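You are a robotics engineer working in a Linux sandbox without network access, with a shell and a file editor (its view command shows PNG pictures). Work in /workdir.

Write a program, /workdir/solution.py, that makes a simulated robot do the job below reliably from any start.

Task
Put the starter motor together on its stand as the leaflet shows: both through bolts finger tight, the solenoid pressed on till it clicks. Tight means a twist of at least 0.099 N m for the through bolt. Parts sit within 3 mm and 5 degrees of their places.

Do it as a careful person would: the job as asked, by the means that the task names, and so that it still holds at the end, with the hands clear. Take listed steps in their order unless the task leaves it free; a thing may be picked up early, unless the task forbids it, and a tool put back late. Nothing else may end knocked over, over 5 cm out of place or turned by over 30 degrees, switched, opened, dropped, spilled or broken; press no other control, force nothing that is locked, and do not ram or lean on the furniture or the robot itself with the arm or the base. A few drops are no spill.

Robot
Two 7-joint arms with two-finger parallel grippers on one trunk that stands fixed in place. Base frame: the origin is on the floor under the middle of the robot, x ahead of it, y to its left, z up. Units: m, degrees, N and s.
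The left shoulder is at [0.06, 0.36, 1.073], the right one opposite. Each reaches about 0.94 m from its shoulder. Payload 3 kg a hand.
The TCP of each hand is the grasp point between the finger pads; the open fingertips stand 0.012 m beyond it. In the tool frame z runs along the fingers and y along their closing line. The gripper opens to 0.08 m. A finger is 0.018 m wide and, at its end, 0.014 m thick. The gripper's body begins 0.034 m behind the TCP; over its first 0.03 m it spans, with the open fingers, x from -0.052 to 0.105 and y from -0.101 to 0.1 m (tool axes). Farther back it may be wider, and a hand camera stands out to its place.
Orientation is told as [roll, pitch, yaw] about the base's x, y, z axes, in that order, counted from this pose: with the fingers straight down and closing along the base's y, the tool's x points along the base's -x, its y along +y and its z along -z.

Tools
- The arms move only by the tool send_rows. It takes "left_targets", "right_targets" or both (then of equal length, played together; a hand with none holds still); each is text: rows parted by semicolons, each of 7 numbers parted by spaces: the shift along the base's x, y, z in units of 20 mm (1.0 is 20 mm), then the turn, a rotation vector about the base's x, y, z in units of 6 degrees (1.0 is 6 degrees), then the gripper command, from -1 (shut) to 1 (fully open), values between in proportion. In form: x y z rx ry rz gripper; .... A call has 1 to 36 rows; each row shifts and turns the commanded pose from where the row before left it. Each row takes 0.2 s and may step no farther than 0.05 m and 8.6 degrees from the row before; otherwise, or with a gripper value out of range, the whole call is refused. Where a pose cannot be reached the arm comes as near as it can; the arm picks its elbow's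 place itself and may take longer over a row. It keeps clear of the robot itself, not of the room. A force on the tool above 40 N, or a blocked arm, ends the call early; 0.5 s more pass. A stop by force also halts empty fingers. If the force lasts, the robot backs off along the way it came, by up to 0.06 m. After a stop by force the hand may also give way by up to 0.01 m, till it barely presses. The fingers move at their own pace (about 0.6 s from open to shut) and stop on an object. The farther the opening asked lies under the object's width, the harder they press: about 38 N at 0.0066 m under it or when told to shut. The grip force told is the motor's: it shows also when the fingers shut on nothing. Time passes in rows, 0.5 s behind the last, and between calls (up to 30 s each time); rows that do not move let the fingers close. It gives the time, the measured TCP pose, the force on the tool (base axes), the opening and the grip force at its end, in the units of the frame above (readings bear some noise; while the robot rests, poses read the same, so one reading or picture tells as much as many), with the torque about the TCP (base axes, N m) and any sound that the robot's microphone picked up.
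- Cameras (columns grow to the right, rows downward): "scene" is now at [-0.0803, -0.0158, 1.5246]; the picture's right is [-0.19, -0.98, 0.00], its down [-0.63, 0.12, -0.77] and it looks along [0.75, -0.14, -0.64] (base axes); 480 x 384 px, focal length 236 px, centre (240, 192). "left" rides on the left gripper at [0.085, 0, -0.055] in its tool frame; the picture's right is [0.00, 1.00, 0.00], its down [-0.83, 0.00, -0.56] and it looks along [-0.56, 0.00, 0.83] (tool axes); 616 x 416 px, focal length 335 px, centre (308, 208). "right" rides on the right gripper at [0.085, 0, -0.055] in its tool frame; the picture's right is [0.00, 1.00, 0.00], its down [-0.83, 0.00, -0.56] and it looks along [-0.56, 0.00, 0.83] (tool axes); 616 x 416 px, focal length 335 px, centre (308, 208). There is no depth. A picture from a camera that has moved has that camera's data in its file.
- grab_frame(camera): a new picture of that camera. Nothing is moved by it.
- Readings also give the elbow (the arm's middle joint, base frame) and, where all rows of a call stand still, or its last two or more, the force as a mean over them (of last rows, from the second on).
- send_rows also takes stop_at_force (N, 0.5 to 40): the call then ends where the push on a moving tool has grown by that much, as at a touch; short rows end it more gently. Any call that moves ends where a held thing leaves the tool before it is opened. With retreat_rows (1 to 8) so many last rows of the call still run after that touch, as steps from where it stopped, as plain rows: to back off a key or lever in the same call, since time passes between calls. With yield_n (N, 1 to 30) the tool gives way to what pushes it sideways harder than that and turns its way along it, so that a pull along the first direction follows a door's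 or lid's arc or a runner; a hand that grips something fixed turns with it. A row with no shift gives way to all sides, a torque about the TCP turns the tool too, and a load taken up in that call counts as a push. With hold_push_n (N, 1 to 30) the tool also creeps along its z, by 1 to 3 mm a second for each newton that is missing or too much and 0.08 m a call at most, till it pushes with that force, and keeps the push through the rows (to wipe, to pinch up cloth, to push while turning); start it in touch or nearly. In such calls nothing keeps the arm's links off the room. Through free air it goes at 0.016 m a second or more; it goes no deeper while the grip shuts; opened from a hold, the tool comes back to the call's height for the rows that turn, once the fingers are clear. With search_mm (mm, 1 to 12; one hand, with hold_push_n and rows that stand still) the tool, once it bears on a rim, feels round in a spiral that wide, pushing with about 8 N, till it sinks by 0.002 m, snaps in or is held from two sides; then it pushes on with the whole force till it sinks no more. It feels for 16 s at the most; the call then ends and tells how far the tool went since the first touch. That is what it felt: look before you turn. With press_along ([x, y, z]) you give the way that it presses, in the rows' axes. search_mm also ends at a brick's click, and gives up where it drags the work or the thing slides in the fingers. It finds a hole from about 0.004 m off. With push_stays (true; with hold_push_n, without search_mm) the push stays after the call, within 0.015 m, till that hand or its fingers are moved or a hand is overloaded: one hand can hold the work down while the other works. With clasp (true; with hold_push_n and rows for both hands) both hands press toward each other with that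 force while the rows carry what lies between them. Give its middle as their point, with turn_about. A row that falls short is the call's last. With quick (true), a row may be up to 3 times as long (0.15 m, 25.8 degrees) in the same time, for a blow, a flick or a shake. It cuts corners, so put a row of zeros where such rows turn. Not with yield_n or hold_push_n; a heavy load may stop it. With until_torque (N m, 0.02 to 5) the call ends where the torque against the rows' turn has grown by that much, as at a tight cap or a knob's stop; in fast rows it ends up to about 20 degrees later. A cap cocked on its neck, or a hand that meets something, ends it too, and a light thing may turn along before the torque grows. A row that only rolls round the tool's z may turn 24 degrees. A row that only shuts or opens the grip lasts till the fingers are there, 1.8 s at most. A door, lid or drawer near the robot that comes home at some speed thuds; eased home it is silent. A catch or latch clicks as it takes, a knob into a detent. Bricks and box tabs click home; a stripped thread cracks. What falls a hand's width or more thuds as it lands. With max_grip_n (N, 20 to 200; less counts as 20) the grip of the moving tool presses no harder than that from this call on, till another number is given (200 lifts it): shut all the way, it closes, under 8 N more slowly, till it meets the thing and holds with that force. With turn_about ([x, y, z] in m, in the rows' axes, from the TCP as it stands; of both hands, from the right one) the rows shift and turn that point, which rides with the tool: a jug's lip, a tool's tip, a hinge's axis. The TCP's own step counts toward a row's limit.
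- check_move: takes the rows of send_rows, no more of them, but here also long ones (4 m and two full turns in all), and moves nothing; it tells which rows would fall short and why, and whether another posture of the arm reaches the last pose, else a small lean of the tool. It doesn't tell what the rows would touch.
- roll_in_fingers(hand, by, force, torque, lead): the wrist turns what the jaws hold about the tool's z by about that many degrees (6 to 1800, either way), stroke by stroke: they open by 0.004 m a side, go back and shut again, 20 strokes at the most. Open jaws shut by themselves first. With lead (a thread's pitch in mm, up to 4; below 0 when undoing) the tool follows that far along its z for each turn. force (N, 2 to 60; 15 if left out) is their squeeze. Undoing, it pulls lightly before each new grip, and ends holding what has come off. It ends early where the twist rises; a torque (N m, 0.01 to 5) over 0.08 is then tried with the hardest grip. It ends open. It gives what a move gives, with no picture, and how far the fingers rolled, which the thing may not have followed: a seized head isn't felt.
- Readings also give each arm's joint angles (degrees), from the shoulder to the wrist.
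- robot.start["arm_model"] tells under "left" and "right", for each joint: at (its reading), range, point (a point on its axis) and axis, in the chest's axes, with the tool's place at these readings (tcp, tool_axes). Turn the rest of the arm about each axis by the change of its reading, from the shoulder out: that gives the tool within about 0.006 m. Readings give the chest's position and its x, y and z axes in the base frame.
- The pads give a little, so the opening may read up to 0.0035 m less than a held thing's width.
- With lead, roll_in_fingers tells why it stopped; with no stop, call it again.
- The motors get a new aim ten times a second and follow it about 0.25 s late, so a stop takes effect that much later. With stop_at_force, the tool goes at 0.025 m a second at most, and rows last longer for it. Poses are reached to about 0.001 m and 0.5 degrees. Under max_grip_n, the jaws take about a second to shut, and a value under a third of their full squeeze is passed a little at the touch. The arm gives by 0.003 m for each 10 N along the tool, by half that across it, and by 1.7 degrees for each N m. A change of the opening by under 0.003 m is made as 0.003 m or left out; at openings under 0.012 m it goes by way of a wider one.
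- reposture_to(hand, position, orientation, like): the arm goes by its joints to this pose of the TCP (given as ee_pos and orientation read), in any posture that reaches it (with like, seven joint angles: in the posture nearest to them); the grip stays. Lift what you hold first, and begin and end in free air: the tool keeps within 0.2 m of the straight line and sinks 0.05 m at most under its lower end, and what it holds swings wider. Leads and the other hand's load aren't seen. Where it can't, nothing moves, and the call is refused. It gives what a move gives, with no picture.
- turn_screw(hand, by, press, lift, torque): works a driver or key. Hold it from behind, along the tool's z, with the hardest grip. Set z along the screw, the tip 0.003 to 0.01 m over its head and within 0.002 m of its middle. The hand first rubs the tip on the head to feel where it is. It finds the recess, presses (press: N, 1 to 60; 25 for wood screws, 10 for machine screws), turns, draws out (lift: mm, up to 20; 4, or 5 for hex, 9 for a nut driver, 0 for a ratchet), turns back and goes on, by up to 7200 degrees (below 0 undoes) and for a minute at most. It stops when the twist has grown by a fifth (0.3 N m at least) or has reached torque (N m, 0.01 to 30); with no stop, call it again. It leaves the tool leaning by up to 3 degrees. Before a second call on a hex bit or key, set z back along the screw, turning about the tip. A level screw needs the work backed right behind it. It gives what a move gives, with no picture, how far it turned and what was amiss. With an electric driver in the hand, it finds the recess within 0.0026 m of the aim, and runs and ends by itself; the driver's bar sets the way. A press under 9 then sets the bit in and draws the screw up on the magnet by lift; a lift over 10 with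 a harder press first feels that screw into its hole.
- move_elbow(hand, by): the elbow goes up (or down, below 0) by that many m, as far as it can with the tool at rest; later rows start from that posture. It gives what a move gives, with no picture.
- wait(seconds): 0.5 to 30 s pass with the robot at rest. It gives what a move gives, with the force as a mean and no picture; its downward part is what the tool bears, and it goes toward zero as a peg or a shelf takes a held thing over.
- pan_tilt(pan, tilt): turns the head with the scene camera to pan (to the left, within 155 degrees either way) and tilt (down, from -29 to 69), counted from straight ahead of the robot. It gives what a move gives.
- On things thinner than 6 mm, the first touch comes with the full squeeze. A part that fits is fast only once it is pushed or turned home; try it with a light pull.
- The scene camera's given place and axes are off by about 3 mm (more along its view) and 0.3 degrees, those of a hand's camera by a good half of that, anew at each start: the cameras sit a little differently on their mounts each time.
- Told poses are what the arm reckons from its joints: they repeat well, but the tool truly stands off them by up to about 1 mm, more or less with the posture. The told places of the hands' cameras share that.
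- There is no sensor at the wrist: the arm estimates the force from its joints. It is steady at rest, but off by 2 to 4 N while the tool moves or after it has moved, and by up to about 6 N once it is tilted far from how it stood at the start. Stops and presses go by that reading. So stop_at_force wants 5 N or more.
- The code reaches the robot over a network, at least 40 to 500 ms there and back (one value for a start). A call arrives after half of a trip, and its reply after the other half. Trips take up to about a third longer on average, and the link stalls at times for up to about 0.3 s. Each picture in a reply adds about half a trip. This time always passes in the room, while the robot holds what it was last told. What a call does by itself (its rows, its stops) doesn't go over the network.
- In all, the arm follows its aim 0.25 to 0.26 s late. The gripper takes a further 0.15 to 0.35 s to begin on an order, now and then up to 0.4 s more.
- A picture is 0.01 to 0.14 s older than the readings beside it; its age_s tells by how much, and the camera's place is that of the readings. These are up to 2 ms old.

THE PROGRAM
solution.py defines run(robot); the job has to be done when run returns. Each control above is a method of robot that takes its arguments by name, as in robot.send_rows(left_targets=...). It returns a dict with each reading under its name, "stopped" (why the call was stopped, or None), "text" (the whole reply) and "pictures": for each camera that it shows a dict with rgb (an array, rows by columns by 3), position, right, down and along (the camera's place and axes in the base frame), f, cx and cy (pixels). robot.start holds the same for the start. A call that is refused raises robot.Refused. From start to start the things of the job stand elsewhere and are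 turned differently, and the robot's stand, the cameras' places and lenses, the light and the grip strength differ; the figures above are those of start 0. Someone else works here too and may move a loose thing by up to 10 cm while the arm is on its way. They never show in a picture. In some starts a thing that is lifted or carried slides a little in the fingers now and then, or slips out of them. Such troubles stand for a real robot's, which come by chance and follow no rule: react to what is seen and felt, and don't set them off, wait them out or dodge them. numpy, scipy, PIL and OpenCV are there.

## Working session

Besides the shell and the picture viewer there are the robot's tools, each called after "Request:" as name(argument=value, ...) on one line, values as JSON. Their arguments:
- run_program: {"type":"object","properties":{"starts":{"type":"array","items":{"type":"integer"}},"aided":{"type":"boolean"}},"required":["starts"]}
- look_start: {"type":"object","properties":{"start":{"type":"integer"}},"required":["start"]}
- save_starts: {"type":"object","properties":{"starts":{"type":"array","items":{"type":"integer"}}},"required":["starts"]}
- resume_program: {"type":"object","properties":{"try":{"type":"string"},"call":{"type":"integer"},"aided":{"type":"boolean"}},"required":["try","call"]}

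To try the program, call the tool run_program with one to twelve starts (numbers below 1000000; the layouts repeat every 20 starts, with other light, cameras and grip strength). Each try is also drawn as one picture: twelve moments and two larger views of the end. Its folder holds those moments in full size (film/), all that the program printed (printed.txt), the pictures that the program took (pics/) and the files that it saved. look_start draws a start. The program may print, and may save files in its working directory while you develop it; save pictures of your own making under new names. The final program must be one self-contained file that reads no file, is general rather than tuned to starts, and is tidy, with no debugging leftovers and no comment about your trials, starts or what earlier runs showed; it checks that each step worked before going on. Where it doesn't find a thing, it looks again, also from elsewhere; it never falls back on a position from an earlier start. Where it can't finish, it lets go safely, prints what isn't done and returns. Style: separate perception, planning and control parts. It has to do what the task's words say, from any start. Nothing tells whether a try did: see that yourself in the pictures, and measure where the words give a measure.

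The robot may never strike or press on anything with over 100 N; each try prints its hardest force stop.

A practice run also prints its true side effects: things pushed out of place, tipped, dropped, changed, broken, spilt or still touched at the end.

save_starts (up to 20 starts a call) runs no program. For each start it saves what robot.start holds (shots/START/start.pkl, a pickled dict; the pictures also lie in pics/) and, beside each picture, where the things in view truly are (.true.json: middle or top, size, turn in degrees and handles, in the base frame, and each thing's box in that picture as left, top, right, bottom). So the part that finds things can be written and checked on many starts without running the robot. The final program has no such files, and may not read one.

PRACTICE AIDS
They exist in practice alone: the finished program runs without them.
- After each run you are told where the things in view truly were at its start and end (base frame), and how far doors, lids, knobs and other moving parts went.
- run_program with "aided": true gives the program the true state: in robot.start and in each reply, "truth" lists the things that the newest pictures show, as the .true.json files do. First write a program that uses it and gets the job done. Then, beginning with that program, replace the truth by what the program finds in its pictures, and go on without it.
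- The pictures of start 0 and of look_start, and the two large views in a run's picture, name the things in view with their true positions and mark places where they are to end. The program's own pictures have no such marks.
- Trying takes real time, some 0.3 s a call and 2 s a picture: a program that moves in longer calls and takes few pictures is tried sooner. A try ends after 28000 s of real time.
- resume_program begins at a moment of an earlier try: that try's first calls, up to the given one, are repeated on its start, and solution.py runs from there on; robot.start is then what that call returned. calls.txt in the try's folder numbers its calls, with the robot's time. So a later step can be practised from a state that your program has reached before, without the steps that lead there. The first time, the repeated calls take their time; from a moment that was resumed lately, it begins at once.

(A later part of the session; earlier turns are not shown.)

View /workdir/v/a.png

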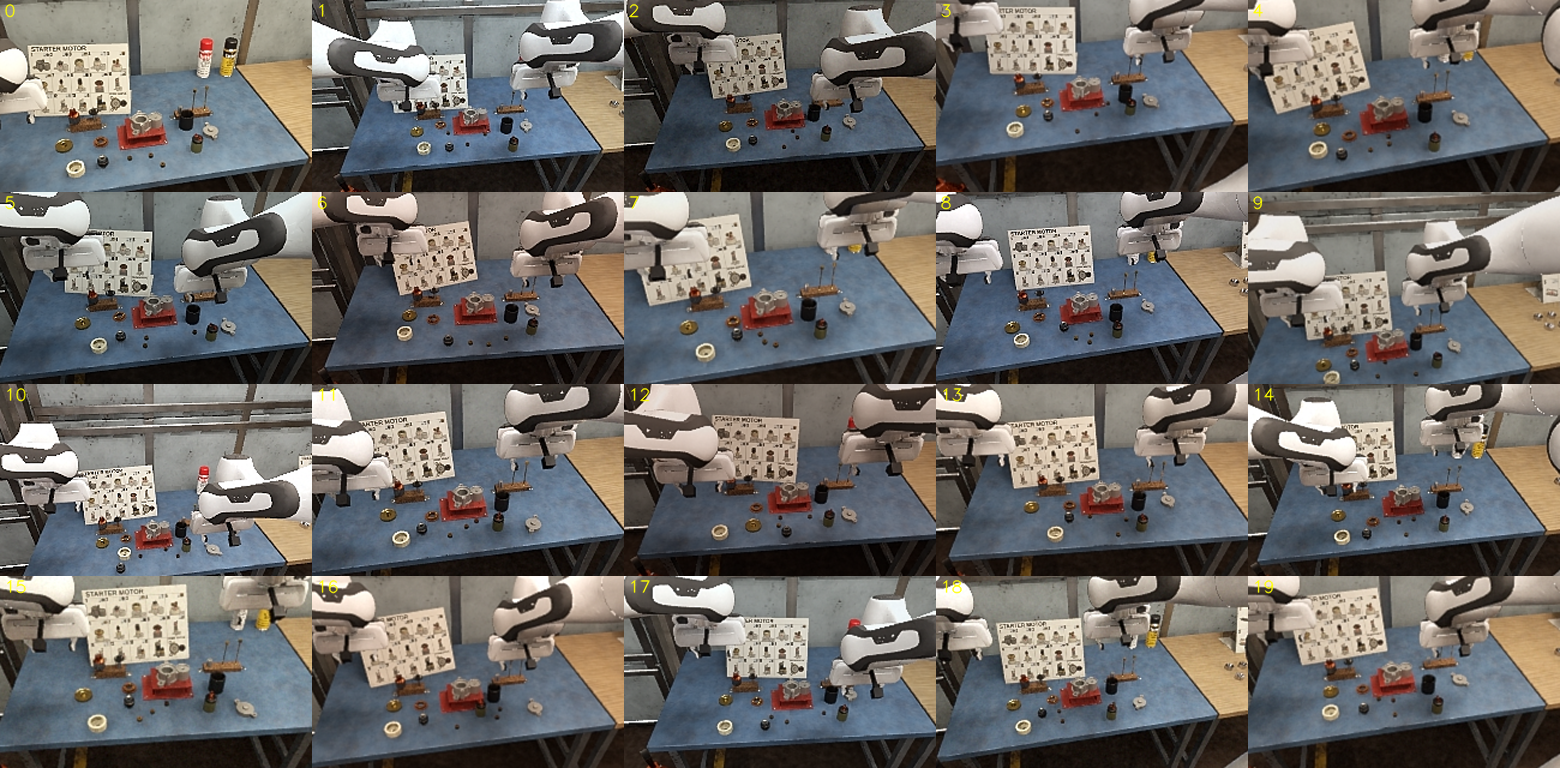

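```bash
cd /workdir && ls && wc -l src/*.py && cat build.sh
```

```text
body.py
build.sh
data.py
dev.py
fingcal.py
fitparts.py
handview.py
lib0.py
mont.py
pics
prof.py
resume.py
rimfit.py
runs
shots
show.py
solution.py
src
start0
summ.sh
t1.py
t2.py
t2b.py
t3.py
t4.py
t5.py
t6.py
t7.py
t8.py
v
  104 src/a_geometry.py
  111 src/b_shapes.py
  125 src/b_tparts.py
  421 src/c_perception.py
  233 src/d_planning.py
  145 src/e_control.py
  399 src/f_job.py
   67 src/z_dev.py
 1605 total
#!/bin/bash
cd /workdir
if [ "$1" = final ]; then cat src/[a-y]_*.py | grep -v '#DEV' > solution.py; else cat src/[a-z]_*.py > solution.py; fi
python3 -c "import ast;ast.parse(open('solution.py').read())"
```

```bash
cd /workdir && cat src/a_geometry.py src/b_shapes.py src/b_tparts.py
```

```text
"""Assembles the starter motor on its stand, in the order of the leaflet.

The file has five parts: geometry, part models, perception, planning and
control, followed by the job that ties them together. Lengths are in metres
and angles in degrees, except that the part drawings are in millimetres.
"""
from dataclasses import dataclass, replace
from functools import cached_property
from itertools import product

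import cv2
import numpy as np
from scipy.spatial.transform import Rotation

# =============================================================================
# Geometry
# =============================================================================

MM = 0.001
UP = np.array([0.0, 0.0, 1.0])
TOOL_DOWN = np.diag([-1.0, 1.0, -1.0])


def rotation(vector):
    """Rotation matrix of a rotation vector given in degrees."""
    return Rotation.from_rotvec(np.asarray(vector, float), degrees=True).as_matrix()


def rotation_vector(matrix):
    return Rotation.from_matrix(matrix).as_rotvec(degrees=True)


def about_z(angle):
    return rotation(UP * angle)


def unit(vector):
    return vector / np.maximum(np.linalg.norm(vector, axis=-1, keepdims=True), 1e-12)


def wrap(angle, period=360.0):
    return (angle + period / 2) % period - period / 2


def bearing(vector):
    return float(np.degrees(np.arctan2(vector[1], vector[0])))


def flat_distance(a, b):
    return float(np.hypot(a[0] - b[0], a[1] - b[1]))


def circle(radius, height, count):
    angles = 2 * np.pi * np.arange(count) / count
    return np.stack([radius * np.cos(angles), radius * np.sin(angles), np.full(count, height)], -1)


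def tipping(axis):
    """The smallest rotation that takes the vertical to `axis`."""
    axis = unit(np.asarray(axis, float))
    return rotation(unit(np.cross(UP, axis)) * np.degrees(np.arccos(np.clip(axis[2], -1.0, 1.0))))


def tool_attitude(heading, lean):
    """Tool axes with the camera looking toward `heading` and the fingers leaning that way."""
    return about_z(heading) @ rotation([0.0, -lean, 0.0]) @ TOOL_DOWN


class Pose:
    """A rigid placement: origin `p` and axes `R`."""

    def __init__(self, p=(0.0, 0.0, 0.0), R=None):
        self.p = np.array(p, float)
        self.R = np.eye(3) if R is None else np.array(R, float)

    def __matmul__(self, other):
        return Pose(self.apply(other.p), self.R @ other.R)

    def inverse(self):
        return Pose(-self.p @ self.R, self.R.T)

    def apply(self, points):
        return np.asarray(points) @ self.R.T + self.p

    def local(self, points):
        return (np.asarray(points) - self.p) @ self.R

    def shifted(self, offset):
        return Pose(self.p + offset, self.R)

    def raised(self, height):
        return self.shifted(UP * height)

    @property
    def yaw(self):
        return bearing([self.R[0, 0] + self.R[1, 1], self.R[1, 0] - self.R[0, 1]])

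    @property
    def tilt(self):
        return float(np.degrees(np.arccos(np.clip(self.R[2, 2], -1.0, 1.0))))


def upright(p, yaw=0.0):
    return Pose(p, about_z(yaw))


# =============================================================================
# Part models
# =============================================================================

class Shape:
    """A solid made of turned bodies with parallel axes.

    Each body is (x, y, profile) in mm. A profile lists (radius, height) from
    the bottom, up the outside and down the bore; a corner with a third entry
    is one that does not show as a clean edge. `lines` are further straight
    edges, each given by its two ends. `period` is the turn after which the
    solid looks the same; 0 for a round one.
    """

    def __init__(self, *bodies, lines=(), period=0.0):
        faces, rims = [], []
        for x, y, profile in bodies:
            for a, b in zip(profile, profile[1:] + profile[:1]):
                if a[0] > 0 or b[0] > 0:
                    faces.append((x, y, a[0], a[1], b[0], b[1] + (0.02 if a[1] == b[1] else 0.0)))
                if a[0] > 0 and len(a) == 2:
                    rims.append((x, y, a[0], a[1]))
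        self.lines, self.period = MM * np.reshape(lines, (-1, 2, 3)), period
        self.faces, self.rims = MM * np.array(faces), MM * np.array(rims)
        self.height = float(self.faces[:, 3].max())
        self.radius = float((np.hypot(self.faces[:, 0], self.faces[:, 1]) + self.faces[:, 2]).max())
        self.middle = UP * (self.height + self.faces[:, 3].min()) / 2

    def edges(self, eye, spacing):
        """Points and tangents along all rims and along the outlines seen from `eye`."""
        points, tangents = [], []
        for x, y, radius, z in self.rims:
            angles = np.linspace(0, 2 * np.pi, max(6, int(2 * np.pi * radius / spacing)), endpoint=False)
            cos, sin, zero = np.cos(angles), np.sin(angles), 0 * angles
            points.append(np.stack([x + radius * cos, y + radius * sin, z + zero], -1))
            tangents.append(np.stack([-sin, cos, zero], -1))
        for start, end in self.lines:
            count = max(2, int(np.linalg.norm(end - start) / spacing))
            points.append(start + (np.arange(count)[:, None] + 0.5) / count * (end - start))
            tangents.append(np.tile(unit(end - start), (count, 1)))
        for x, y, r0, z0, r1, z1 in self.faces[self.faces[:, 5] - self.faces[:, 3] > 2.9 * MM]:
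            ratio = (r0 + (r1 - r0) * (eye[2] - z0) / (z1 - z0)) / max(np.hypot(eye[0] - x, eye[1] - y), MM)
            if abs(ratio) < 1:
                foreshortening = np.linalg.norm(unit(eye - [x, y, z0])[:2])
                count = max(1, int((z1 - z0) * foreshortening / spacing))
                share = (np.arange(count)[:, None] + 0.5) / count
                for side in (-1, 1):
                    angle = np.arctan2(eye[1] - y, eye[0] - x) + side * np.arccos(ratio)
                    outward = np.array([np.cos(angle), np.sin(angle), 0.0])
                    low, high = [x, y, z0] + r0 * outward, [x, y, z1] + r1 * outward
                    points.append(low + share * (high - low))
                    tangents.append(np.tile(unit(high - low), (count, 1)))
        return np.concatenate(points), np.concatenate(tangents)

    def spots(self, count):
        """Points spread evenly over the solid, a little under its skin."""
        x, y, r0, z0, r1, z1 = self.faces.T
        areas = np.cumsum((r0 + r1) * np.hypot(r1 - r0, z1 - z0))
        serial = np.arange(count) + 0.5
        face = np.searchsorted(areas, serial / count * areas[-1])
        share, angle = serial * 0.7549 % 1, serial * 2.39996
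        radius = np.maximum(r0[face] + share * (r1 - r0)[face] - 1.5 * MM, 0.0)
        points = np.stack([x[face] + radius * np.cos(angle), y[face] + radius * np.sin(angle),
                           z0[face] + share * (z1 - z0)[face]], -1)
        return self.middle + (points - self.middle) * [1.0, 1.0, 0.9]

    def circles(self, count=12):
        """For each face, points round its two ends."""
        angles = 2 * np.pi * np.arange(count) / count
        return np.array([[[x + r * np.cos(a), y + r * np.sin(a), z] for r, z in ((r0, z0), (r1, z1)) for a in angles]
                         for x, y, r0, z0, r1, z1 in self.faces])

    def hits(self, starts, directions):
        """Distance along each ray to each face; infinite where the ray misses it."""
        x, y, r0, z0, r1, z1 = self.faces.T
        slope = (r1 - r0) / (z1 - z0)
        px, py, pz = starts[:, :1] - x, starts[:, 1:2] - y, starts[:, 2:] - z0
        dx, dy, dz = directions[:, :1], directions[:, 1:2], directions[:, 2:]
        radius = r0 + slope * pz
        a = dx * dx + dy * dy - (slope * dz) ** 2
        b = px * dx + py * dy - radius * slope * dz
        square = b * b - a * (px * px + py * py - radius * radius)
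        root = np.sqrt(np.maximum(square, 0.0))
        nearest = np.full(square.shape, np.inf)
        for sign in (-1, 1):
            t = (sign * root - b) / np.where(np.abs(a) < 1e-12, 1e-12, a)
            share = (pz + t * dz) / (z1 - z0)
            valid = (square > 0) & (t > 0.5 * MM) & (share >= 0) & (share <= 1)
            nearest = np.where(valid, np.minimum(t, nearest), nearest)
        return nearest

    def hides(self, points, eye):
        """Which points the solid hides from `eye`."""
        return np.isfinite(self.hits(points, unit(eye - points))).any(-1)


SOFT = "no clean edge"
PIN_CIRCLE = 14.25
BOLT_CIRCLE = 41.0
SOLENOID_OFFSET = -58.0


def around(radius, count, profile):
    angles = 2 * np.pi * np.arange(count) / count
    return [(radius * np.cos(a), radius * np.sin(a), profile) for a in angles]


def repeated(count, *lines):
    return [np.array(line) @ about_z(360.0 * i / count) for i in range(count) for line in lines]


MAIN_BORE = (0, 0, [(34, -30, SOFT), (34, 4), (31.7, 4), (30.5, 2.5), (30.5, -0.9), (22.9, -0.9), (20.8, -2.9),
                    (20.8, -30, SOFT)])
HOUSING_BORE = Shape(MAIN_BORE)
HOUSING = Shape(
    MAIN_BORE,
    (0, SOLENOID_OFFSET, [(26, -34, SOFT), (26, 4), (23.7, 4), (22.5, 2.5), (22.5, -1), (6, -1), (4.5, -2.6),
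                          (4.5, -34, SOFT)]),
    *around(BOLT_CIRCLE, 2, [(8.5, -34, SOFT), (8.5, 4), (5.5, 4), (3.1, 1.8), (3.1, -34, SOFT)]), period=360)

PINION = Shape((0, 0, [(12, 0, SOFT), (12, 14, SOFT), (18, 14, SOFT), (19.8, 17.5), (19.8, 32.2), (18.3, 34), (13, 34),
                       (13, 46), (8.7, 46), (6.4, 44), (6.4, 0, SOFT)]))

RING = Shape((0, 0, [(30, 1), (30, 24.5), (22, 24.5, SOFT), (22, 4.8, SOFT), (8.2, 4.8), (6.5, 3.4), (6.5, 0)]))

CARRIER = Shape((0, 0, [(0, 0), (6, 0, SOFT), (6, 73, SOFT), (20.75, 73), (20.75, 77), (0, 77)]),
                *around(PIN_CIRCLE, 3, [(0, 77), (2.75, 77), (2.75, 88, SOFT), (1.3, 91), (0, 91)]), period=120)

PLANET = Shape((0, 0, [(8.8, 0), (8.8, 13), (3.05, 13), (3.05, 0, SOFT)]))

GEAR_COVER = Shape((0, 0, [(33.5, 0), (33.5, 10.3), (31.7, 10.3), (30.5, 8.6), (30.5, 6.5), (11, 6.5), (11, 18.5),
                           (8, 18.5), (6.3, 16.6), (6.3, 0, SOFT)]))

ARMATURE = Shape((0, 0, [(0, 0), (5.5, 0, SOFT), (5.5, 28, SOFT), (17, 28, SOFT), (21, 36, SOFT), (22.9, 38), (22.9, 70),
                         (21, 70, SOFT), (16, 77.5, SOFT), (12.7, 77.5), (12.7, 94), (4.5, 94), (4.5, 103.2),
                         (2.9, 105.5), (0, 105.5)]))

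YOKE = Shape((0, 0, [(30, 1.6), (30, 67.6), (26.8, 68.2), (26.8, 0, SOFT)]))

BRUSH_HOLDER = Shape((0, 0, [(26, 0, SOFT), (26, 4, SOFT), (30, 4), (30, 7), (23, 7), (23, 16), (13.5, 16),
                             (13.5, 0, SOFT)]),
                     lines=repeated(4, [(14.5, 5, 16.3), (22, 5, 16.3)], [(14.5, -5, 16.3), (22, -5, 16.3)]), period=90)

END_COVER = Shape((0, 0, [(0, 0), (30, 0), (30, 20), (11, 20), (11, 28.7), (9, 30.5), (0, 30.5)]),
                  *around(BOLT_CIRCLE, 2, [(8.5, 7), (8.5, 23), (4.9, 23), (3.3, 21.3), (3.3, 7, SOFT)]), period=180)

HEAD_PROFILE = [(7.85, 124.1), (7.85, 125.8), *[(6.4, z, SOFT) for z in (125.8, 128, 130.5, 133, 135)], (0, 135)]
HEXAGON = repeated(6, [(-3.75, 6.5, 135), (3.75, 6.5, 135)], [(7.5, 0, 127), (7.5, 0, 134)])
BOLT = Shape((0, 0, [(0, 0), (1.5, 0, SOFT), (2.5, 1.2), (2.5, 18), (2.5, 124.1, SOFT), *HEAD_PROFILE]),
             lines=HEXAGON, period=60)
BOLT_HEAD_ONLY = Shape((0, 0, [(0, 124.1), *HEAD_PROFILE]), lines=HEXAGON, period=60)
BOLT_HEAD, BOLT_THREAD = 130 * MM, 18 * MM
THREAD_PITCH, THREAD_TRAVEL = 1.0 * MM, 5.1 * MM

PLUNGER = Shape((0, 0, [(0, 0), (3.5, 0, SOFT), (3.5, 15, SOFT), (10, 15), (10, 47.5), (8, 49.7), (0, 49.7)]))

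SOLENOID = Shape((0, 0, [(0, 0), (21.8, 1.5), (21.8, 49), (20.9, 49, SOFT), (20.9, 59.4), (18, 63), (0, 63)]),
                 *around(11, 2, [(0, 63), (5.6, 63, SOFT), (5.6, 66), (3.7, 66, SOFT), (3.7, 74.4), (0, 74.4)]), period=180)


# Colours as (warmth, hue, brightness) against the table's blue, with their tolerances.
TABLE_BLUE = ((0.0, 0.0, 0.0), (0.14, 0.08, 0.8))
STAND_RED = ((1.4, 0.36, -0.8), (0.45, 0.14, 0.9))
BRASS = ((1.2, -0.2, -0.5), (0.42, 0.11, 0.9))
BROWN = ((1.15, 0.02, -0.5), (0.35, 0.09, 0.8))
COPPER = ((1.45, 0.12, -0.8), (0.5, 0.12, 0.8))
CREAM = ((0.56, -0.05, 0.45), (0.2, 0.06, 0.45))
ALUMINIUM = ((0.46, 0.01, 0.1), (0.18, 0.06, 0.55))
BLACK = ((0.42, 0.03, -1.2), (0.32, 0.09, 0.6))
OLIVE = ((0.65, -0.1, -0.5), (0.28, 0.08, 0.5))

COLOURS = {HOUSING: [ALUMINIUM], PINION: [BLACK, ALUMINIUM], RING: [CREAM], CARRIER: [BLACK, ALUMINIUM],
           PLANET: [BRASS], GEAR_COVER: [BRASS], ARMATURE: [BLACK, COPPER, ALUMINIUM], YOKE: [BLACK],
           BRUSH_HOLDER: [BROWN, BRASS], END_COVER: [ALUMINIUM], BOLT: [BRASS, OLIVE], PLUNGER: [ALUMINIUM],
           SOLENOID: [BLACK, OLIVE, COPPER]}


RACK_FLOOR = 5 * MM


def rack_shape(depth):
    """The piece of wooden rack round a part that stands so deep in it."""
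    return Shape((0, 0, [(0, -RACK_FLOOR / MM), (30, -RACK_FLOOR / MM), (30, depth / MM), (0, depth / MM)]))


def rack_under(part):
    return Part("rack", rack_shape(part.rack), pose=upright(part.pose.p), installed=True)


@dataclass(eq=False)
class Part:
    """One piece of the motor: how it is gripped, where it belongs and where it is.

    `width` is what the jaws close on and `tips` the height on the part of the
    fingers' lowest point. `seat` is the place of its foot in the frame of its
    `base`, and `entry` the height over that place at which it first meets
    anything. A part that the fingers cannot follow into its bore is let go
    `short` of its seat. A `keyed` part has to be turned as in the leaflet.
    """
    name: str
    shape: Shape
    width: float = 0.0
    tips: float = 0.0
    base: "Part" = None
    seat: tuple = (0.0, 0.0, 0.0)
    entry: float = 0.0
    short: float = 0.0
    keyed: bool = False
    rack: float = 0.0
    pose: Pose = None
    installed: bool = False


def leaflet():
    """The housing and the parts that go on it, in the leaflet's order."""
    def part(name, shape, base, width, tips, seat, entry, short=0.0, rack=0.0, keyed=False):
        return Part(name, shape, MM * width, MM * tips, base, MM * np.array(seat, float), MM * entry, MM * short,
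                    keyed, MM * rack)

    housing = Part("nose housing", HOUSING, installed=True)
    pinion = part("pinion drive", PINION, housing, 26, 39.5, (0, 0, -48), 52, short=14)
    ring = part("ring gear", RING, housing, 60, 11, (0, 0, -1), 5)
    carrier = part("planet carrier", CARRIER, ring, 41.5, 71.5, (0, 0, -68.2), 93, short=22.5, rack=30, keyed=True)
    planets = [part("planet gear", PLANET, carrier, 17, 8, (x, y, 77), 16, short=9) for x, y, _ in around(PIN_CIRCLE, 3, ())]
    gear_cover = part("gear cover", GEAR_COVER, ring, 22, 11.3, (0, 0, 21), 5)
    armature = part("armature", ARMATURE, gear_cover, 25.4, 79.5, (0, 0, -9.7), 29, rack=30)
    yoke = part("field yoke", YOKE, gear_cover, 60, 54, (0, 0, 5.3), 90)
    brushes = part("brush holder", BRUSH_HOLDER, yoke, 46, 8.5, (0, 0, 64.4), 26, keyed=True)
    end_cover = part("end cover", END_COVER, brushes, 22, 21.5, (0, 0, 7), 18, keyed=True)
    bolts = [part("through bolt", BOLT, end_cover, 13, 127, (x, 0, -96), 120, short=2, rack=15) for x in (BOLT_CIRCLE, -BOLT_CIRCLE)]
    plunger = part("solenoid plunger", PLUNGER, housing, 20, 32, (0, SOLENOID_OFFSET, -17), 22, rack=15)
    solenoid = part("solenoid", SOLENOID, housing, 42, 42, (0, SOLENOID_OFFSET, -1), 37, keyed=True)
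    return housing, [pinion, ring, carrier, *planets, gear_cover, armature, yoke, brushes, end_cover, *bolts,
                     plunger, solenoid]
```

```bash
cd /workdir && cat src/c_perception.py
```

```text
# =============================================================================
# Perception
# =============================================================================

CAMERA = Pose([0.085, 0.0, -0.055],
              np.array([[0.0, 1.0, 0.0], [-0.8269, 0.0, -0.56236], [-0.56236, 0.0, 0.8269]]).T)

# Straight edges of one finger pad in the tool frame (y counted from the jaw's
# face), each with the sign of the brightness step across it.
PAD_EDGES = MM * np.array([[[9.0, -0.32, 9.09], [9.0, 8.70, 9.29]],
                           [[9.0, 9.12, 7.14], [9.0, 9.18, -4.37]],
                           [[-9.0, 1.51, -5.33], [-9.0, 7.62, -5.50]],
                           [[4.89, 8.87, -5.0], [-7.15, 8.88, -5.0]]])
PAD_EDGE_SIGNS = np.array([-1.0, -1.0, 1.0, -1.0])

# Boxes (low and high corner) that cover one finger, in the same frame.
FINGER_BOXES = MM * np.array([[[-10.0, -0.5, -6.5], [10.0, 15.5, 13.0]],
                              [[-11.0, 7.0, -15.0], [11.0, 23.0, -4.0]],
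                              [[-12.0, 12.0, -36.0], [12.0, 29.0, -13.0]]])


def sample(image, pixels, method=cv2.INTER_LINEAR):
    """Values of an image at an array of (column, row) positions."""
    count = pixels.size // 2
    table = np.zeros((count // 256 + 1, 256, 2), np.float32)
    table.reshape(-1, 2)[:count] = pixels.reshape(-1, 2)
    values = cv2.remap(image, table, None, method, borderMode=cv2.BORDER_REPLICATE)
    return values.reshape((-1,) + image.shape[2:])[:count].reshape(pixels.shape[:-1] + image.shape[2:])


def peak(profiles, offsets, weights=1.0):
    """Sub-sample position and height of the highest point of each profile."""
    index = (profiles * weights)[..., 1:-1].argmax(-1)[..., None] + 1
    before, top, after = (np.take_along_axis(profiles, index + i, -1)[..., 0] for i in (-1, 0, 1))
    shift = 0.5 * (before - after) / np.minimum(before - 2 * top + after, -1e-6)
    return offsets[index[..., 0]] + np.clip(shift, -1, 1) * (offsets[1] - offsets[0]), top


class View:
    """A picture with the pose of its camera and, for a hand camera, of the hand."""

    def __init__(self, picture, camera, tool=None, opening=None):
        self.rgb = np.asarray(picture["rgb"], np.float32)
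        self.focal = picture["f"]
        self.centre = np.array([picture["cx"], picture["cy"]]) - 0.5
        self.size = np.array(self.rgb.shape[1::-1])
        self.camera, self.tool, self.opening = camera, tool, opening
        self.tone = cv2.GaussianBlur(np.sqrt(self.rgb + 20.0), (0, 0), 0.6)
        self.slope = [cv2.Sobel(self.tone, cv2.CV_32F, dx, 1 - dx, ksize=3) / 8 for dx in (1, 0)]

    @cached_property
    def tint(self):
        """Warmth, hue and brightness of each pixel against the table, which is the bluest large thing in view."""
        levels = np.log(cv2.GaussianBlur(self.rgb, (0, 0), 0.8) + 10.0)
        some = levels[::4, ::4].reshape(-1, 3)
        blueness = some[:, 2] - some[:, 0]
        red, green, blue = np.moveaxis(levels - np.median(some[blueness > np.percentile(blueness, 75)], 0), -1, 0)
        return np.stack([red - blue, (red + blue) / 2 - green, green], -1)

    def likeness(self, colours):
        """How well each pixel matches one of the colours, from 0 to 1."""
        misses = [(((self.tint - np.float32(mean)) / np.float32(spread)) ** 2).sum(-1) for mean, spread in colours]
        return 1 / (1 + (np.min(misses, 0) / 1.8) ** 2)

    def cover(self, placed):
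        """A mask of the pixels that the fingers and the placed shapes take up."""
        mask = np.zeros(self.rgb.shape[:2], np.float32)
        solids = [pose.apply(face) for shape, pose in placed for face in shape.circles()]
        if self.tool is not None:
            solids += [self.tool.apply((np.array(list(product(*box.T))) + [0, self.opening / 2, 0]) * [1, side, 1])
                       for box in FINGER_BOXES for side in (1, -1)]
        for solid in solids:
            if self.camera.local(solid)[:, 2].min() > 0.01:
                cv2.fillConvexPoly(mask, cv2.convexHull(np.rint(self.project(solid)).astype(np.int32)), 1.0)
        mask = cv2.dilate(mask, np.ones((3, 3)))
        mask[[0, -1]] = mask[:, [0, -1]] = 1.0
        return mask

    def project(self, points):
        local = self.camera.local(points)
        return local[..., :2] / np.maximum(local[..., 2:], 1e-3) * self.focal + self.centre

    def rays(self, pixels):
        plane = (np.asarray(pixels, float) - self.centre) / self.focal
        return unit(np.concatenate([plane, np.ones_like(plane[..., :1])], -1) @ self.camera.R.T)

    def at_height(self, pixels, z):
        rays = self.rays(pixels)
        return self.camera.p + rays * (z - self.camera.p[2]) / np.minimum(rays[..., 2:], -1e-3)

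    def normals(self, points, tangents):
        """Picture positions of edge points and the unit normals of the edges there."""
        pixels = self.project(points)
        along = unit(self.project(points + 1e-4 * tangents) - pixels)
        return pixels, np.stack([-along[..., 1], along[..., 0]], -1)

    def shows(self, points, margin=3.0):
        """Which points lie inside the picture and are not behind a finger."""
        pixels = self.project(points)
        seen = ((pixels > margin) & (pixels < self.size - 1 - margin)).all(-1)
        if self.tool is None:
            return seen
        for side in (1.0, -1.0):
            mirror, jaw = np.array([1.0, side, 1.0]), np.array([0.0, self.opening / 2, 0.0])
            eye = self.tool.local(self.camera.p) * mirror - jaw
            sight = self.tool.local(points) * mirror - jaw - eye
            sight = np.where(np.abs(sight) < 1e-9, 1e-9, sight)
            for low, high in FINGER_BOXES:
                a, b = (low - eye) / sight, (high - eye) / sight
                enter, leave = np.minimum(a, b).max(-1), np.maximum(a, b).min(-1)
                seen &= (enter > leave) | (enter > 1.0)
        return seen


def calibrate_mount(picture, opening):
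    """Where a hand camera really sits on its hand, from the open pads in its picture.

    Returns the shift (m, tool frame), the roll (degrees) and the remaining misfit (px).
    """
    grey = cv2.GaussianBlur(np.asarray(picture["rgb"], np.float32).mean(-1), (0, 0), 0.6)
    share = np.linspace(0, 1, 14)[:, None]
    points = PAD_EDGES[:, None, 0] * (1 - share) + PAD_EDGES[:, None, 1] * share + [0, opening / 2, 0]
    tangents = np.broadcast_to((PAD_EDGES[:, 1] - PAD_EDGES[:, 0])[:, None], points.shape)
    points, tangents = (np.stack([a, a * [1, -1, 1]]) for a in (points, unit(tangents)))
    signs = np.outer([1.0, -1.0], PAD_EDGE_SIGNS)[..., None]
    view = View(picture, CAMERA)

    def outline(mount):
        view.camera = mounted_camera(mount[:3] * MM, mount[3])
        return view.normals(points, tangents)

    mount = np.zeros(4)
    for span in (14.0, 6.0, 2.5, 2.0):
        pixels, normals = outline(mount)
        offsets = np.arange(-span - 0.5, span + 0.51, 0.25)
        across = sample(grey, pixels[..., None, :] + normals[..., None, :] * offsets[:, None],
                        cv2.INTER_CUBIC).mean(2)
        gaps, contrast = peak((across[..., 4:] - across[..., :-4]) * signs, offsets[2:-2])
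        jacobian = np.stack([((outline(mount + 0.01 * step)[0] - pixels) * normals).sum(-1).mean(2).ravel() / 0.01
                             for step in np.eye(4)], -1)
        trust = np.clip(contrast.ravel() / 15, 0.02, 1.0) ** 2
        weights = trust
        for _ in range(5):
            change = np.linalg.solve(jacobian.T @ (jacobian * weights[:, None]) + np.diag([0.01, 0.01, 0.01, 0.1]),
                                     jacobian.T @ (weights * gaps.ravel()))
            misfit = gaps.ravel() - jacobian @ change
            weights = trust / (1 + (4 * misfit / span) ** 2)
        mount += change
    return mount[:3] * MM, mount[3], float(np.sqrt(np.mean(misfit ** 2)))


def mounted_camera(shift, roll):
    return Pose(CAMERA.p + shift, CAMERA.R @ about_z(roll))


@dataclass
class Fit:
    """A measured pose, with the share of the shape's edges that were found where it puts them."""
    pose: Pose
    support: float
    points: int
    spread: np.ndarray


def visible_edges(shape, pose, view, others=(), spacing=2.5):
    """Edge points and tangents (base frame) of a placed shape that the view can see."""
    eye = pose.local(view.camera.p)
    points, tangents = shape.edges(eye, spacing * np.linalg.norm(eye - shape.middle) / view.focal)
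    points, tangents = pose.apply(points), tangents @ pose.R.T
    keep = view.shows(points)
    for blocker, place in ((shape, pose), *others):
        keep[keep] = ~blocker.hides(place.local(points[keep]), place.local(view.camera.p))
    return points[keep], tangents[keep]


def edge_strength(view, pixels, normals):
    """How clearly an edge with the given normal runs through each pixel, from 0 to 1."""
    dx, dy = (sample(slope, pixels) for slope in view.slope)
    nx, ny = normals[..., :1], normals[..., 1:]
    across = ((dx * nx + dy * ny) ** 2).sum(-1)
    along = ((dy * nx - dx * ny) ** 2).sum(-1)
    return np.sqrt(across / (across + 12 * along + 0.15))


def slide_shape(shape, pose, views, shifts, others=()):
    """Mean edge strength of the shape after each of the given shifts."""
    total, count = np.zeros(len(shifts)), 0
    for view in views:
        points, tangents = visible_edges(shape, pose, view, others, spacing=4.0)
        if len(points):
            normals = view.normals(points, tangents)[1]
            total += edge_strength(view, view.project(points + shifts[:, None]), normals).sum(1)
            count += len(points)
    return total / max(count, 1)


def grid(*axes):
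    """All sums of multiples of the axes; each is given as (direction, reach, step)."""
    shifts = np.zeros((1, 3))
    for direction, reach, step in axes:
        count = int(np.ceil(reach / step))
        line = np.arange(-count, count + 1)[:, None] * step * np.asarray(direction)
        shifts = (shifts[:, None] + line).reshape(-1, 3)
    return shifts


def refine(shape, pose, views, slack, others=(), axes=np.eye(3), prior=None, pivot=None,
           spans=(3.0, 2.0, 1.5, 1.5)):
    """Fits a shape's edges to the pictures.

    `slack` tells how far the pose may plausibly lie from `prior`: three shifts
    (mm) and three turns (degrees, about `pivot`), along the columns of `axes`.
    """
    prior = prior or pose
    pivot = shape.middle if pivot is None else pivot
    stiffness = np.diag(1 / np.maximum(slack, 1e-3) ** 2)
    for span in spans:
        centre = pose.apply(pivot)
        rows, gaps, strengths = [], [], []
        for view in views:
            points, tangents = visible_edges(shape, pose, view, others)
            if not len(points):
                continue
            pixels, normals = view.normals(points, tangents)
            offsets = np.arange(-span - 1.0, span + 1.01, 0.5)
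            line = pixels[:, None] + normals[:, None] * offsets[:, None]
            tone = sum(sample(view.tone, line + side * normals[:, None, ::-1] * [-1, 1], cv2.INTER_CUBIC)
                       for side in (-1.0, 0.0, 1.0)) / 3
            step = np.linalg.norm(tone[:, 2:] - tone[:, :-2], axis=-1)
            crest = np.pad((step[:, 1:-1] >= step[:, :-2]) & (step[:, 1:-1] >= step[:, 2:]), ((0, 0), (1, 1)))
            gap, height = peak(step, offsets[1:-1], crest * np.exp(-(offsets[1:-1] / span) ** 2))
            motions = [MM * axis + 0 * points for axis in axes.T]
            motions += [np.radians(1.0) * np.cross(axis, points - centre) for axis in axes.T]
            rows.append(np.stack([((view.project(points + 0.01 * motion) - pixels) * normals).sum(-1) / 0.01
                                  for motion in motions], -1))
            gaps.append(gap)
            strengths.append(crest.any(1) * height ** 2 / (height ** 2 + 0.15))
        if not rows:
            return Fit(pose, 0.0, 0, np.asarray(slack, float))
        jacobian, gap, strength = (np.concatenate(a) for a in (rows, gaps, strengths))
        strayed = np.concatenate([(centre - prior.apply(pivot)) / MM @ axes,
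                                  rotation_vector(pose.R @ prior.R.T) @ axes])
        misfit = gap
        for scale in np.linspace(span / 2, span / 3.5, 4):
            weights = strength / (1 + (misfit / scale) ** 2) ** 2
            information = jacobian.T @ (jacobian * weights[:, None]) + stiffness
            change = np.linalg.solve(information, jacobian.T @ (weights * gap) - stiffness @ strayed)
            misfit = gap - jacobian @ change
        turn = rotation(axes @ change[3:])
        pose = Pose(centre + MM * axes @ change[:3] + turn @ (pose.p - centre), turn @ pose.R)
    support = float(np.mean(strength * (np.abs(misfit) < 0.8)))
    return Fit(pose, support, len(gap), np.sqrt(np.diag(np.linalg.inv(information))))


def best_yaw(shape, pose, views, period, others=()):
    """The pose turned about its own axis to where its edges match best."""
    for reach, step in ((period / 2, 5.0), (4.0, 2.0)):
        turned = [Pose(pose.p, pose.R @ about_z(angle)) for angle in np.arange(-reach, reach + 0.1, step)]
        pose = max(turned, key=lambda option: slide_shape(shape, option, views, np.zeros((1, 3)), others)[0])
    return pose


def sight_thread(pose, view):
    """Tips a bolt toward or away from the camera till its bright thread begins where the picture shows it."""
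    head = pose.apply(UP * BOLT_HEAD)
    side = unit(np.cross(pose.R[:, 2], head - view.camera.p))
    angles = np.arange(-14.0, 14.0, 0.1)
    heights = BOLT_THREAD + MM * np.array([-2.2, -1.2, 1.2, 2.2, 6.0, 12.0, 20.0, 30.0])
    facing = pose.apply(UP * heights[:, None]) + 2.5 * MM * np.cross(pose.R[:, 2], side) - head
    points = head + np.stack([facing @ rotation(side * angle).T for angle in angles])
    tones = sum(sample(view.tone, view.project(points + side * offset * MM)) for offset in (-1, 0, 1))[..., :2].mean(-1) / 3
    step = tones[:, :2].mean(1) - tones[:, 2:4].mean(1) - np.abs(np.diff(tones[:, 2:])).sum(1)
    best = np.argmax(step - 0.003 * angles ** 2)
    if step[best] < 0.5:
        return None
    turn = rotation(side * angles[best])
    return Pose(head + turn @ (pose.p - head), turn @ pose.R)


def measure_bolt(pose, view, others=()):
    """Fits a bolt whose head lies about where `pose` puts it."""
    head = UP * BOLT_HEAD
    sight = unit((pose.apply(head) - view.camera.p) * [1, 1, 0])
    axes = np.stack([sight, np.cross(UP, sight), UP], -1)
    swings = [Pose(pose.apply(head), rotation(sight * angle) @ pose.R) @ Pose(-head) for angle in np.arange(-6, 6.1, 0.25)]
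    pose = max(swings, key=lambda option: slide_shape(BOLT, option, [view], np.zeros((1, 3)), others)[0])
    fit = refine(BOLT, pose, [view], np.array([1.0, 1.0, 0.6, 2.0, 0.01, 3.0]), others, axes, pivot=head)
    pose = sight_thread(fit.pose, view)
    if pose is None:
        return fit
    return refine(BOLT, pose, [view], np.array([0.3, 0.3, 0.3, 0.3, 0.1, 1.0]), others, axes, pivot=head, spans=(1.5, 1.5))


def measure_standing(part, pose, views, reach, others=(), slack=(3.0, 3.0, 0.5, 0.0, 0.0, 5.0), any_yaw=False):
    """Fits a part that stands within `reach` of `pose`."""
    step = 1.3 * min(np.linalg.norm(pose.apply(part.shape.middle) - view.camera.p) / view.focal for view in views)
    shifts = grid(([1, 0, 0], reach, step), ([0, 1, 0], reach, step))
    pose = pose.shifted(shifts[slide_shape(part.shape, pose, views, shifts, others).argmax()])
    if part.shape is BOLT:
        return measure_bolt(best_yaw(BOLT, pose, views, BOLT.period, others), views[-1], others)
    if any_yaw and part.shape.period:
        pose = refine(part.shape, pose, views, np.array(slack), others, spans=(3.0, 2.0)).pose
        pose = best_yaw(part.shape, pose, views, part.shape.period, others)
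    return refine(part.shape, pose, views, np.array(slack), others)


def measure_held(part, expected, view):
    """Fits a part between the fingers; `expected` is its pose in the tool frame, from which it may have slid."""
    shape, pose = part.shape, view.tool @ expected
    closing = view.tool.R[:, 1]
    axes = np.stack([unit(np.cross(closing, UP)), closing, UP], -1)
    pivot = pose.local(view.tool.p)

    def fitted(start, prior):
        if shape is BOLT:
            return measure_bolt(start, view)
        return refine(shape, start, [view], np.array([0.6, 0.5, 0.6, 0.5, 1.0, 2.0]), axes=axes, prior=prior,
                      pivot=pivot, spans=(4.0, 3.0, 2.0, 1.5, 1.5))

    shifts = grid((axes[:, 0], 2 * MM, 0.5 * MM), (UP, 2 * MM, 0.25 * MM))
    fit = fitted(pose.shifted(shifts[slide_shape(shape, pose, [view], shifts).argmax()]), pose)
    shifts = grid((axes[:, 0], 6 * MM, 0.6 * MM), (UP, 7 * MM, 0.4 * MM)) - 3 * MM * UP
    starts = []
    for angle in np.arange(-15.0, 15.1, 3.0):
        swung = Pose(view.tool.p, rotation(closing * angle) @ pose.R) @ Pose(-pivot)
        strengths = slide_shape(shape, swung, [view], shifts)
        starts.append((strengths.max(), swung.shifted(shifts[strengths.argmax()])))
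    slid = max((fitted(start, start) for _, start in sorted(starts, key=lambda entry: -entry[0])[:3]),
               key=lambda option: option.support)
    dev_note("   slid?", round(fit.support, 2), round(slid.support, 2), dev_mm(slid.pose.apply(pivot) - fit.pose.apply(pivot)), rotation_vector(slid.pose.R @ fit.pose.R.T).round(1))  #DEV
    return slid if slid.support > fit.support + 0.06 else fit


def measure_seated(shape, seat, heights, view, others):
    """Fits a part that sits on the axis of `seat`, between the two heights over it."""
    shifts = grid(([1, 0, 0], MM, 0.5 * MM), ([0, 1, 0], MM, 0.5 * MM), (UP, np.ptp(heights) / 2, 0.4 * MM))
    shifts += UP * np.mean(heights)
    strengths = slide_shape(shape, seat, [view], shifts, others) - 30 * np.hypot(shifts[:, 0], shifts[:, 1])
    return refine(shape, seat.shifted(shifts[strengths.argmax()]), [view], np.array([0.7, 0.7, 1.5, 0.7, 0.7, 3.0]), others)


def measure_head(seat, view, others):
    """Fits the head of a bolt that hangs in its ear; `seat` is the bolt's pose when tight."""
    options = [measure_seated(BOLT_HEAD_ONLY, upright(seat.p, yaw), (-3 * MM, 12 * MM), view, others) for yaw in (0, 15, 30, 45)]
    return max(options, key=lambda option: option.support)


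def colour_scores(spots, colours, places, views, placed=(), ground=(TABLE_BLUE,)):
    """How well the views show the colours on the spots, and the ground round them, for each of the places."""
    middle = spots.mean(0)
    reach = np.linalg.norm(spots - middle, axis=1).max() + 5 * MM
    total, weight = np.full(len(places), 0.3 * np.log(0.1)), np.full(len(places), 0.3)
    for view in views:
        free = 1.0 - view.cover(placed)
        own, other = (np.stack([view.likeness(palette) * free, free], -1) for palette in (colours, ground))
        centres = view.project(places + middle)
        shown = ((centres > 0) & (centres < view.size)).all(1)
        inside = sample(own, view.project(places[shown, None] + spots)).mean(1)
        sizes = view.focal * reach / np.linalg.norm(places[shown] + middle - view.camera.p, axis=1)
        outside = sample(other, centres[shown, None] + sizes[:, None, None] * circle(1.0, 0.0, 8)[:, :2]).mean(1)
        score = inside[:, 0] / (inside[:, 1] + 0.01) * (0.5 + 0.5 * (outside[:, 0] + 0.1) / (outside[:, 1] + 0.2))
        total[shown] += inside[:, 1] ** 2 * np.log(score + 0.03)
        weight[shown] += inside[:, 1] ** 2
    return np.exp(total / weight)


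def best_places(scores, places, count, apart):
    """The best few of the places, each some way from the better ones, with their scores."""
    scores, least = scores.copy(), 0.5 * scores.max()
    for _ in range(count):
        best = scores.argmax()
        if scores[best] <= least:
            return
        yield places[best], scores[best]
        scores[np.linalg.norm(places - places[best], axis=1) < apart] = 0.0


def clearest(views, shape, pose, others, count):
    """The views that show most of the placed shape."""
    amounts = [len(visible_edges(shape, pose, view, others, spacing=5.0)[0]) for view in views]
    return [views[i] for i in np.argsort(amounts)[::-1][:count] if amounts[i] > 0.3 * max(amounts)]


def find_housing(space, views):
    """Looks for the nose housing on its red stand at all the places given; gives its fit, or None."""
    body = np.concatenate([circle(26 * MM, 0.0, 6), circle(12 * MM, -10 * MM, 3)])
    plate = np.concatenate([circle(50 * MM, -40 * MM, 8), circle(66 * MM, -76 * MM, 8)])
    scores = (colour_scores(body, [ALUMINIUM], space, views, ground=[STAND_RED])
              * colour_scores(plate, [STAND_RED], space, views))
    fits = []
    for place, _ in best_places(scores, space, 3, 0.04):
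        seeing = clearest(views, HOUSING_BORE, Pose(place), (), 3)
        shifts = grid(([1, 0, 0], 0.03, 0.002), ([0, 1, 0], 0.03, 0.002), (UP, 0.036, 0.003))
        for shift, _ in best_places(slide_shape(HOUSING_BORE, Pose(place), seeing, shifts), shifts, 3, 0.008):
            pose = best_yaw(HOUSING, Pose(place + shift), seeing, HOUSING.period)
            fits.append(refine(HOUSING, pose, seeing[:1], np.array([4.0, 4.0, 6.0, 0.0, 0.0, 5.0]), spans=(4.0, 3.0, 2.0, 1.5, 1.5)))
    return max((fit for fit in fits if fit.support > 0.5), key=lambda fit: fit.support, default=None)


def find_standing(part, area, views, placed):
    """Looks for an upright part all over an area of the table; gives its fit, or None."""
    shape = part.shape
    stance = Pose(UP * RACK_FLOOR * bool(part.rack))
    spots = shape.spots(400)
    spots = spots[spots[:, 2] >= (BOLT_HEAD - 5 * MM if shape is BOLT else part.rack)]
    scores = colour_scores(stance.apply(spots[::max(1, len(spots) // 24)]), COLOURS[shape], area, views, placed,
                           [TABLE_BLUE] + [BROWN] * bool(part.rack))
    found = []
    for place, score in best_places(scores, area, 10, max(0.02, shape.radius)):
        pose = stance.shifted(place)
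        near = [(other, at) for other, at in placed if flat_distance(at.p, place) < 0.16]
        near += [(rack_shape(part.rack), pose)] * bool(part.rack)
        fits = [measure_standing(part, pose, [view], 7 * MM, near, any_yaw=True) for view in clearest(views, shape, pose, near, 2)]
        if fits:
            fit = max(fits, key=lambda option: option.support)
            found.append((np.mean([option.support for option in fits]) * score ** 0.5, fit))
            dev_cand(part, fit, score, found[-1][0])  #DEV
    merit, fit = max(found, key=lambda entry: entry[0], default=(0.0, None))
    return fit if merit > 0.28 else None
```

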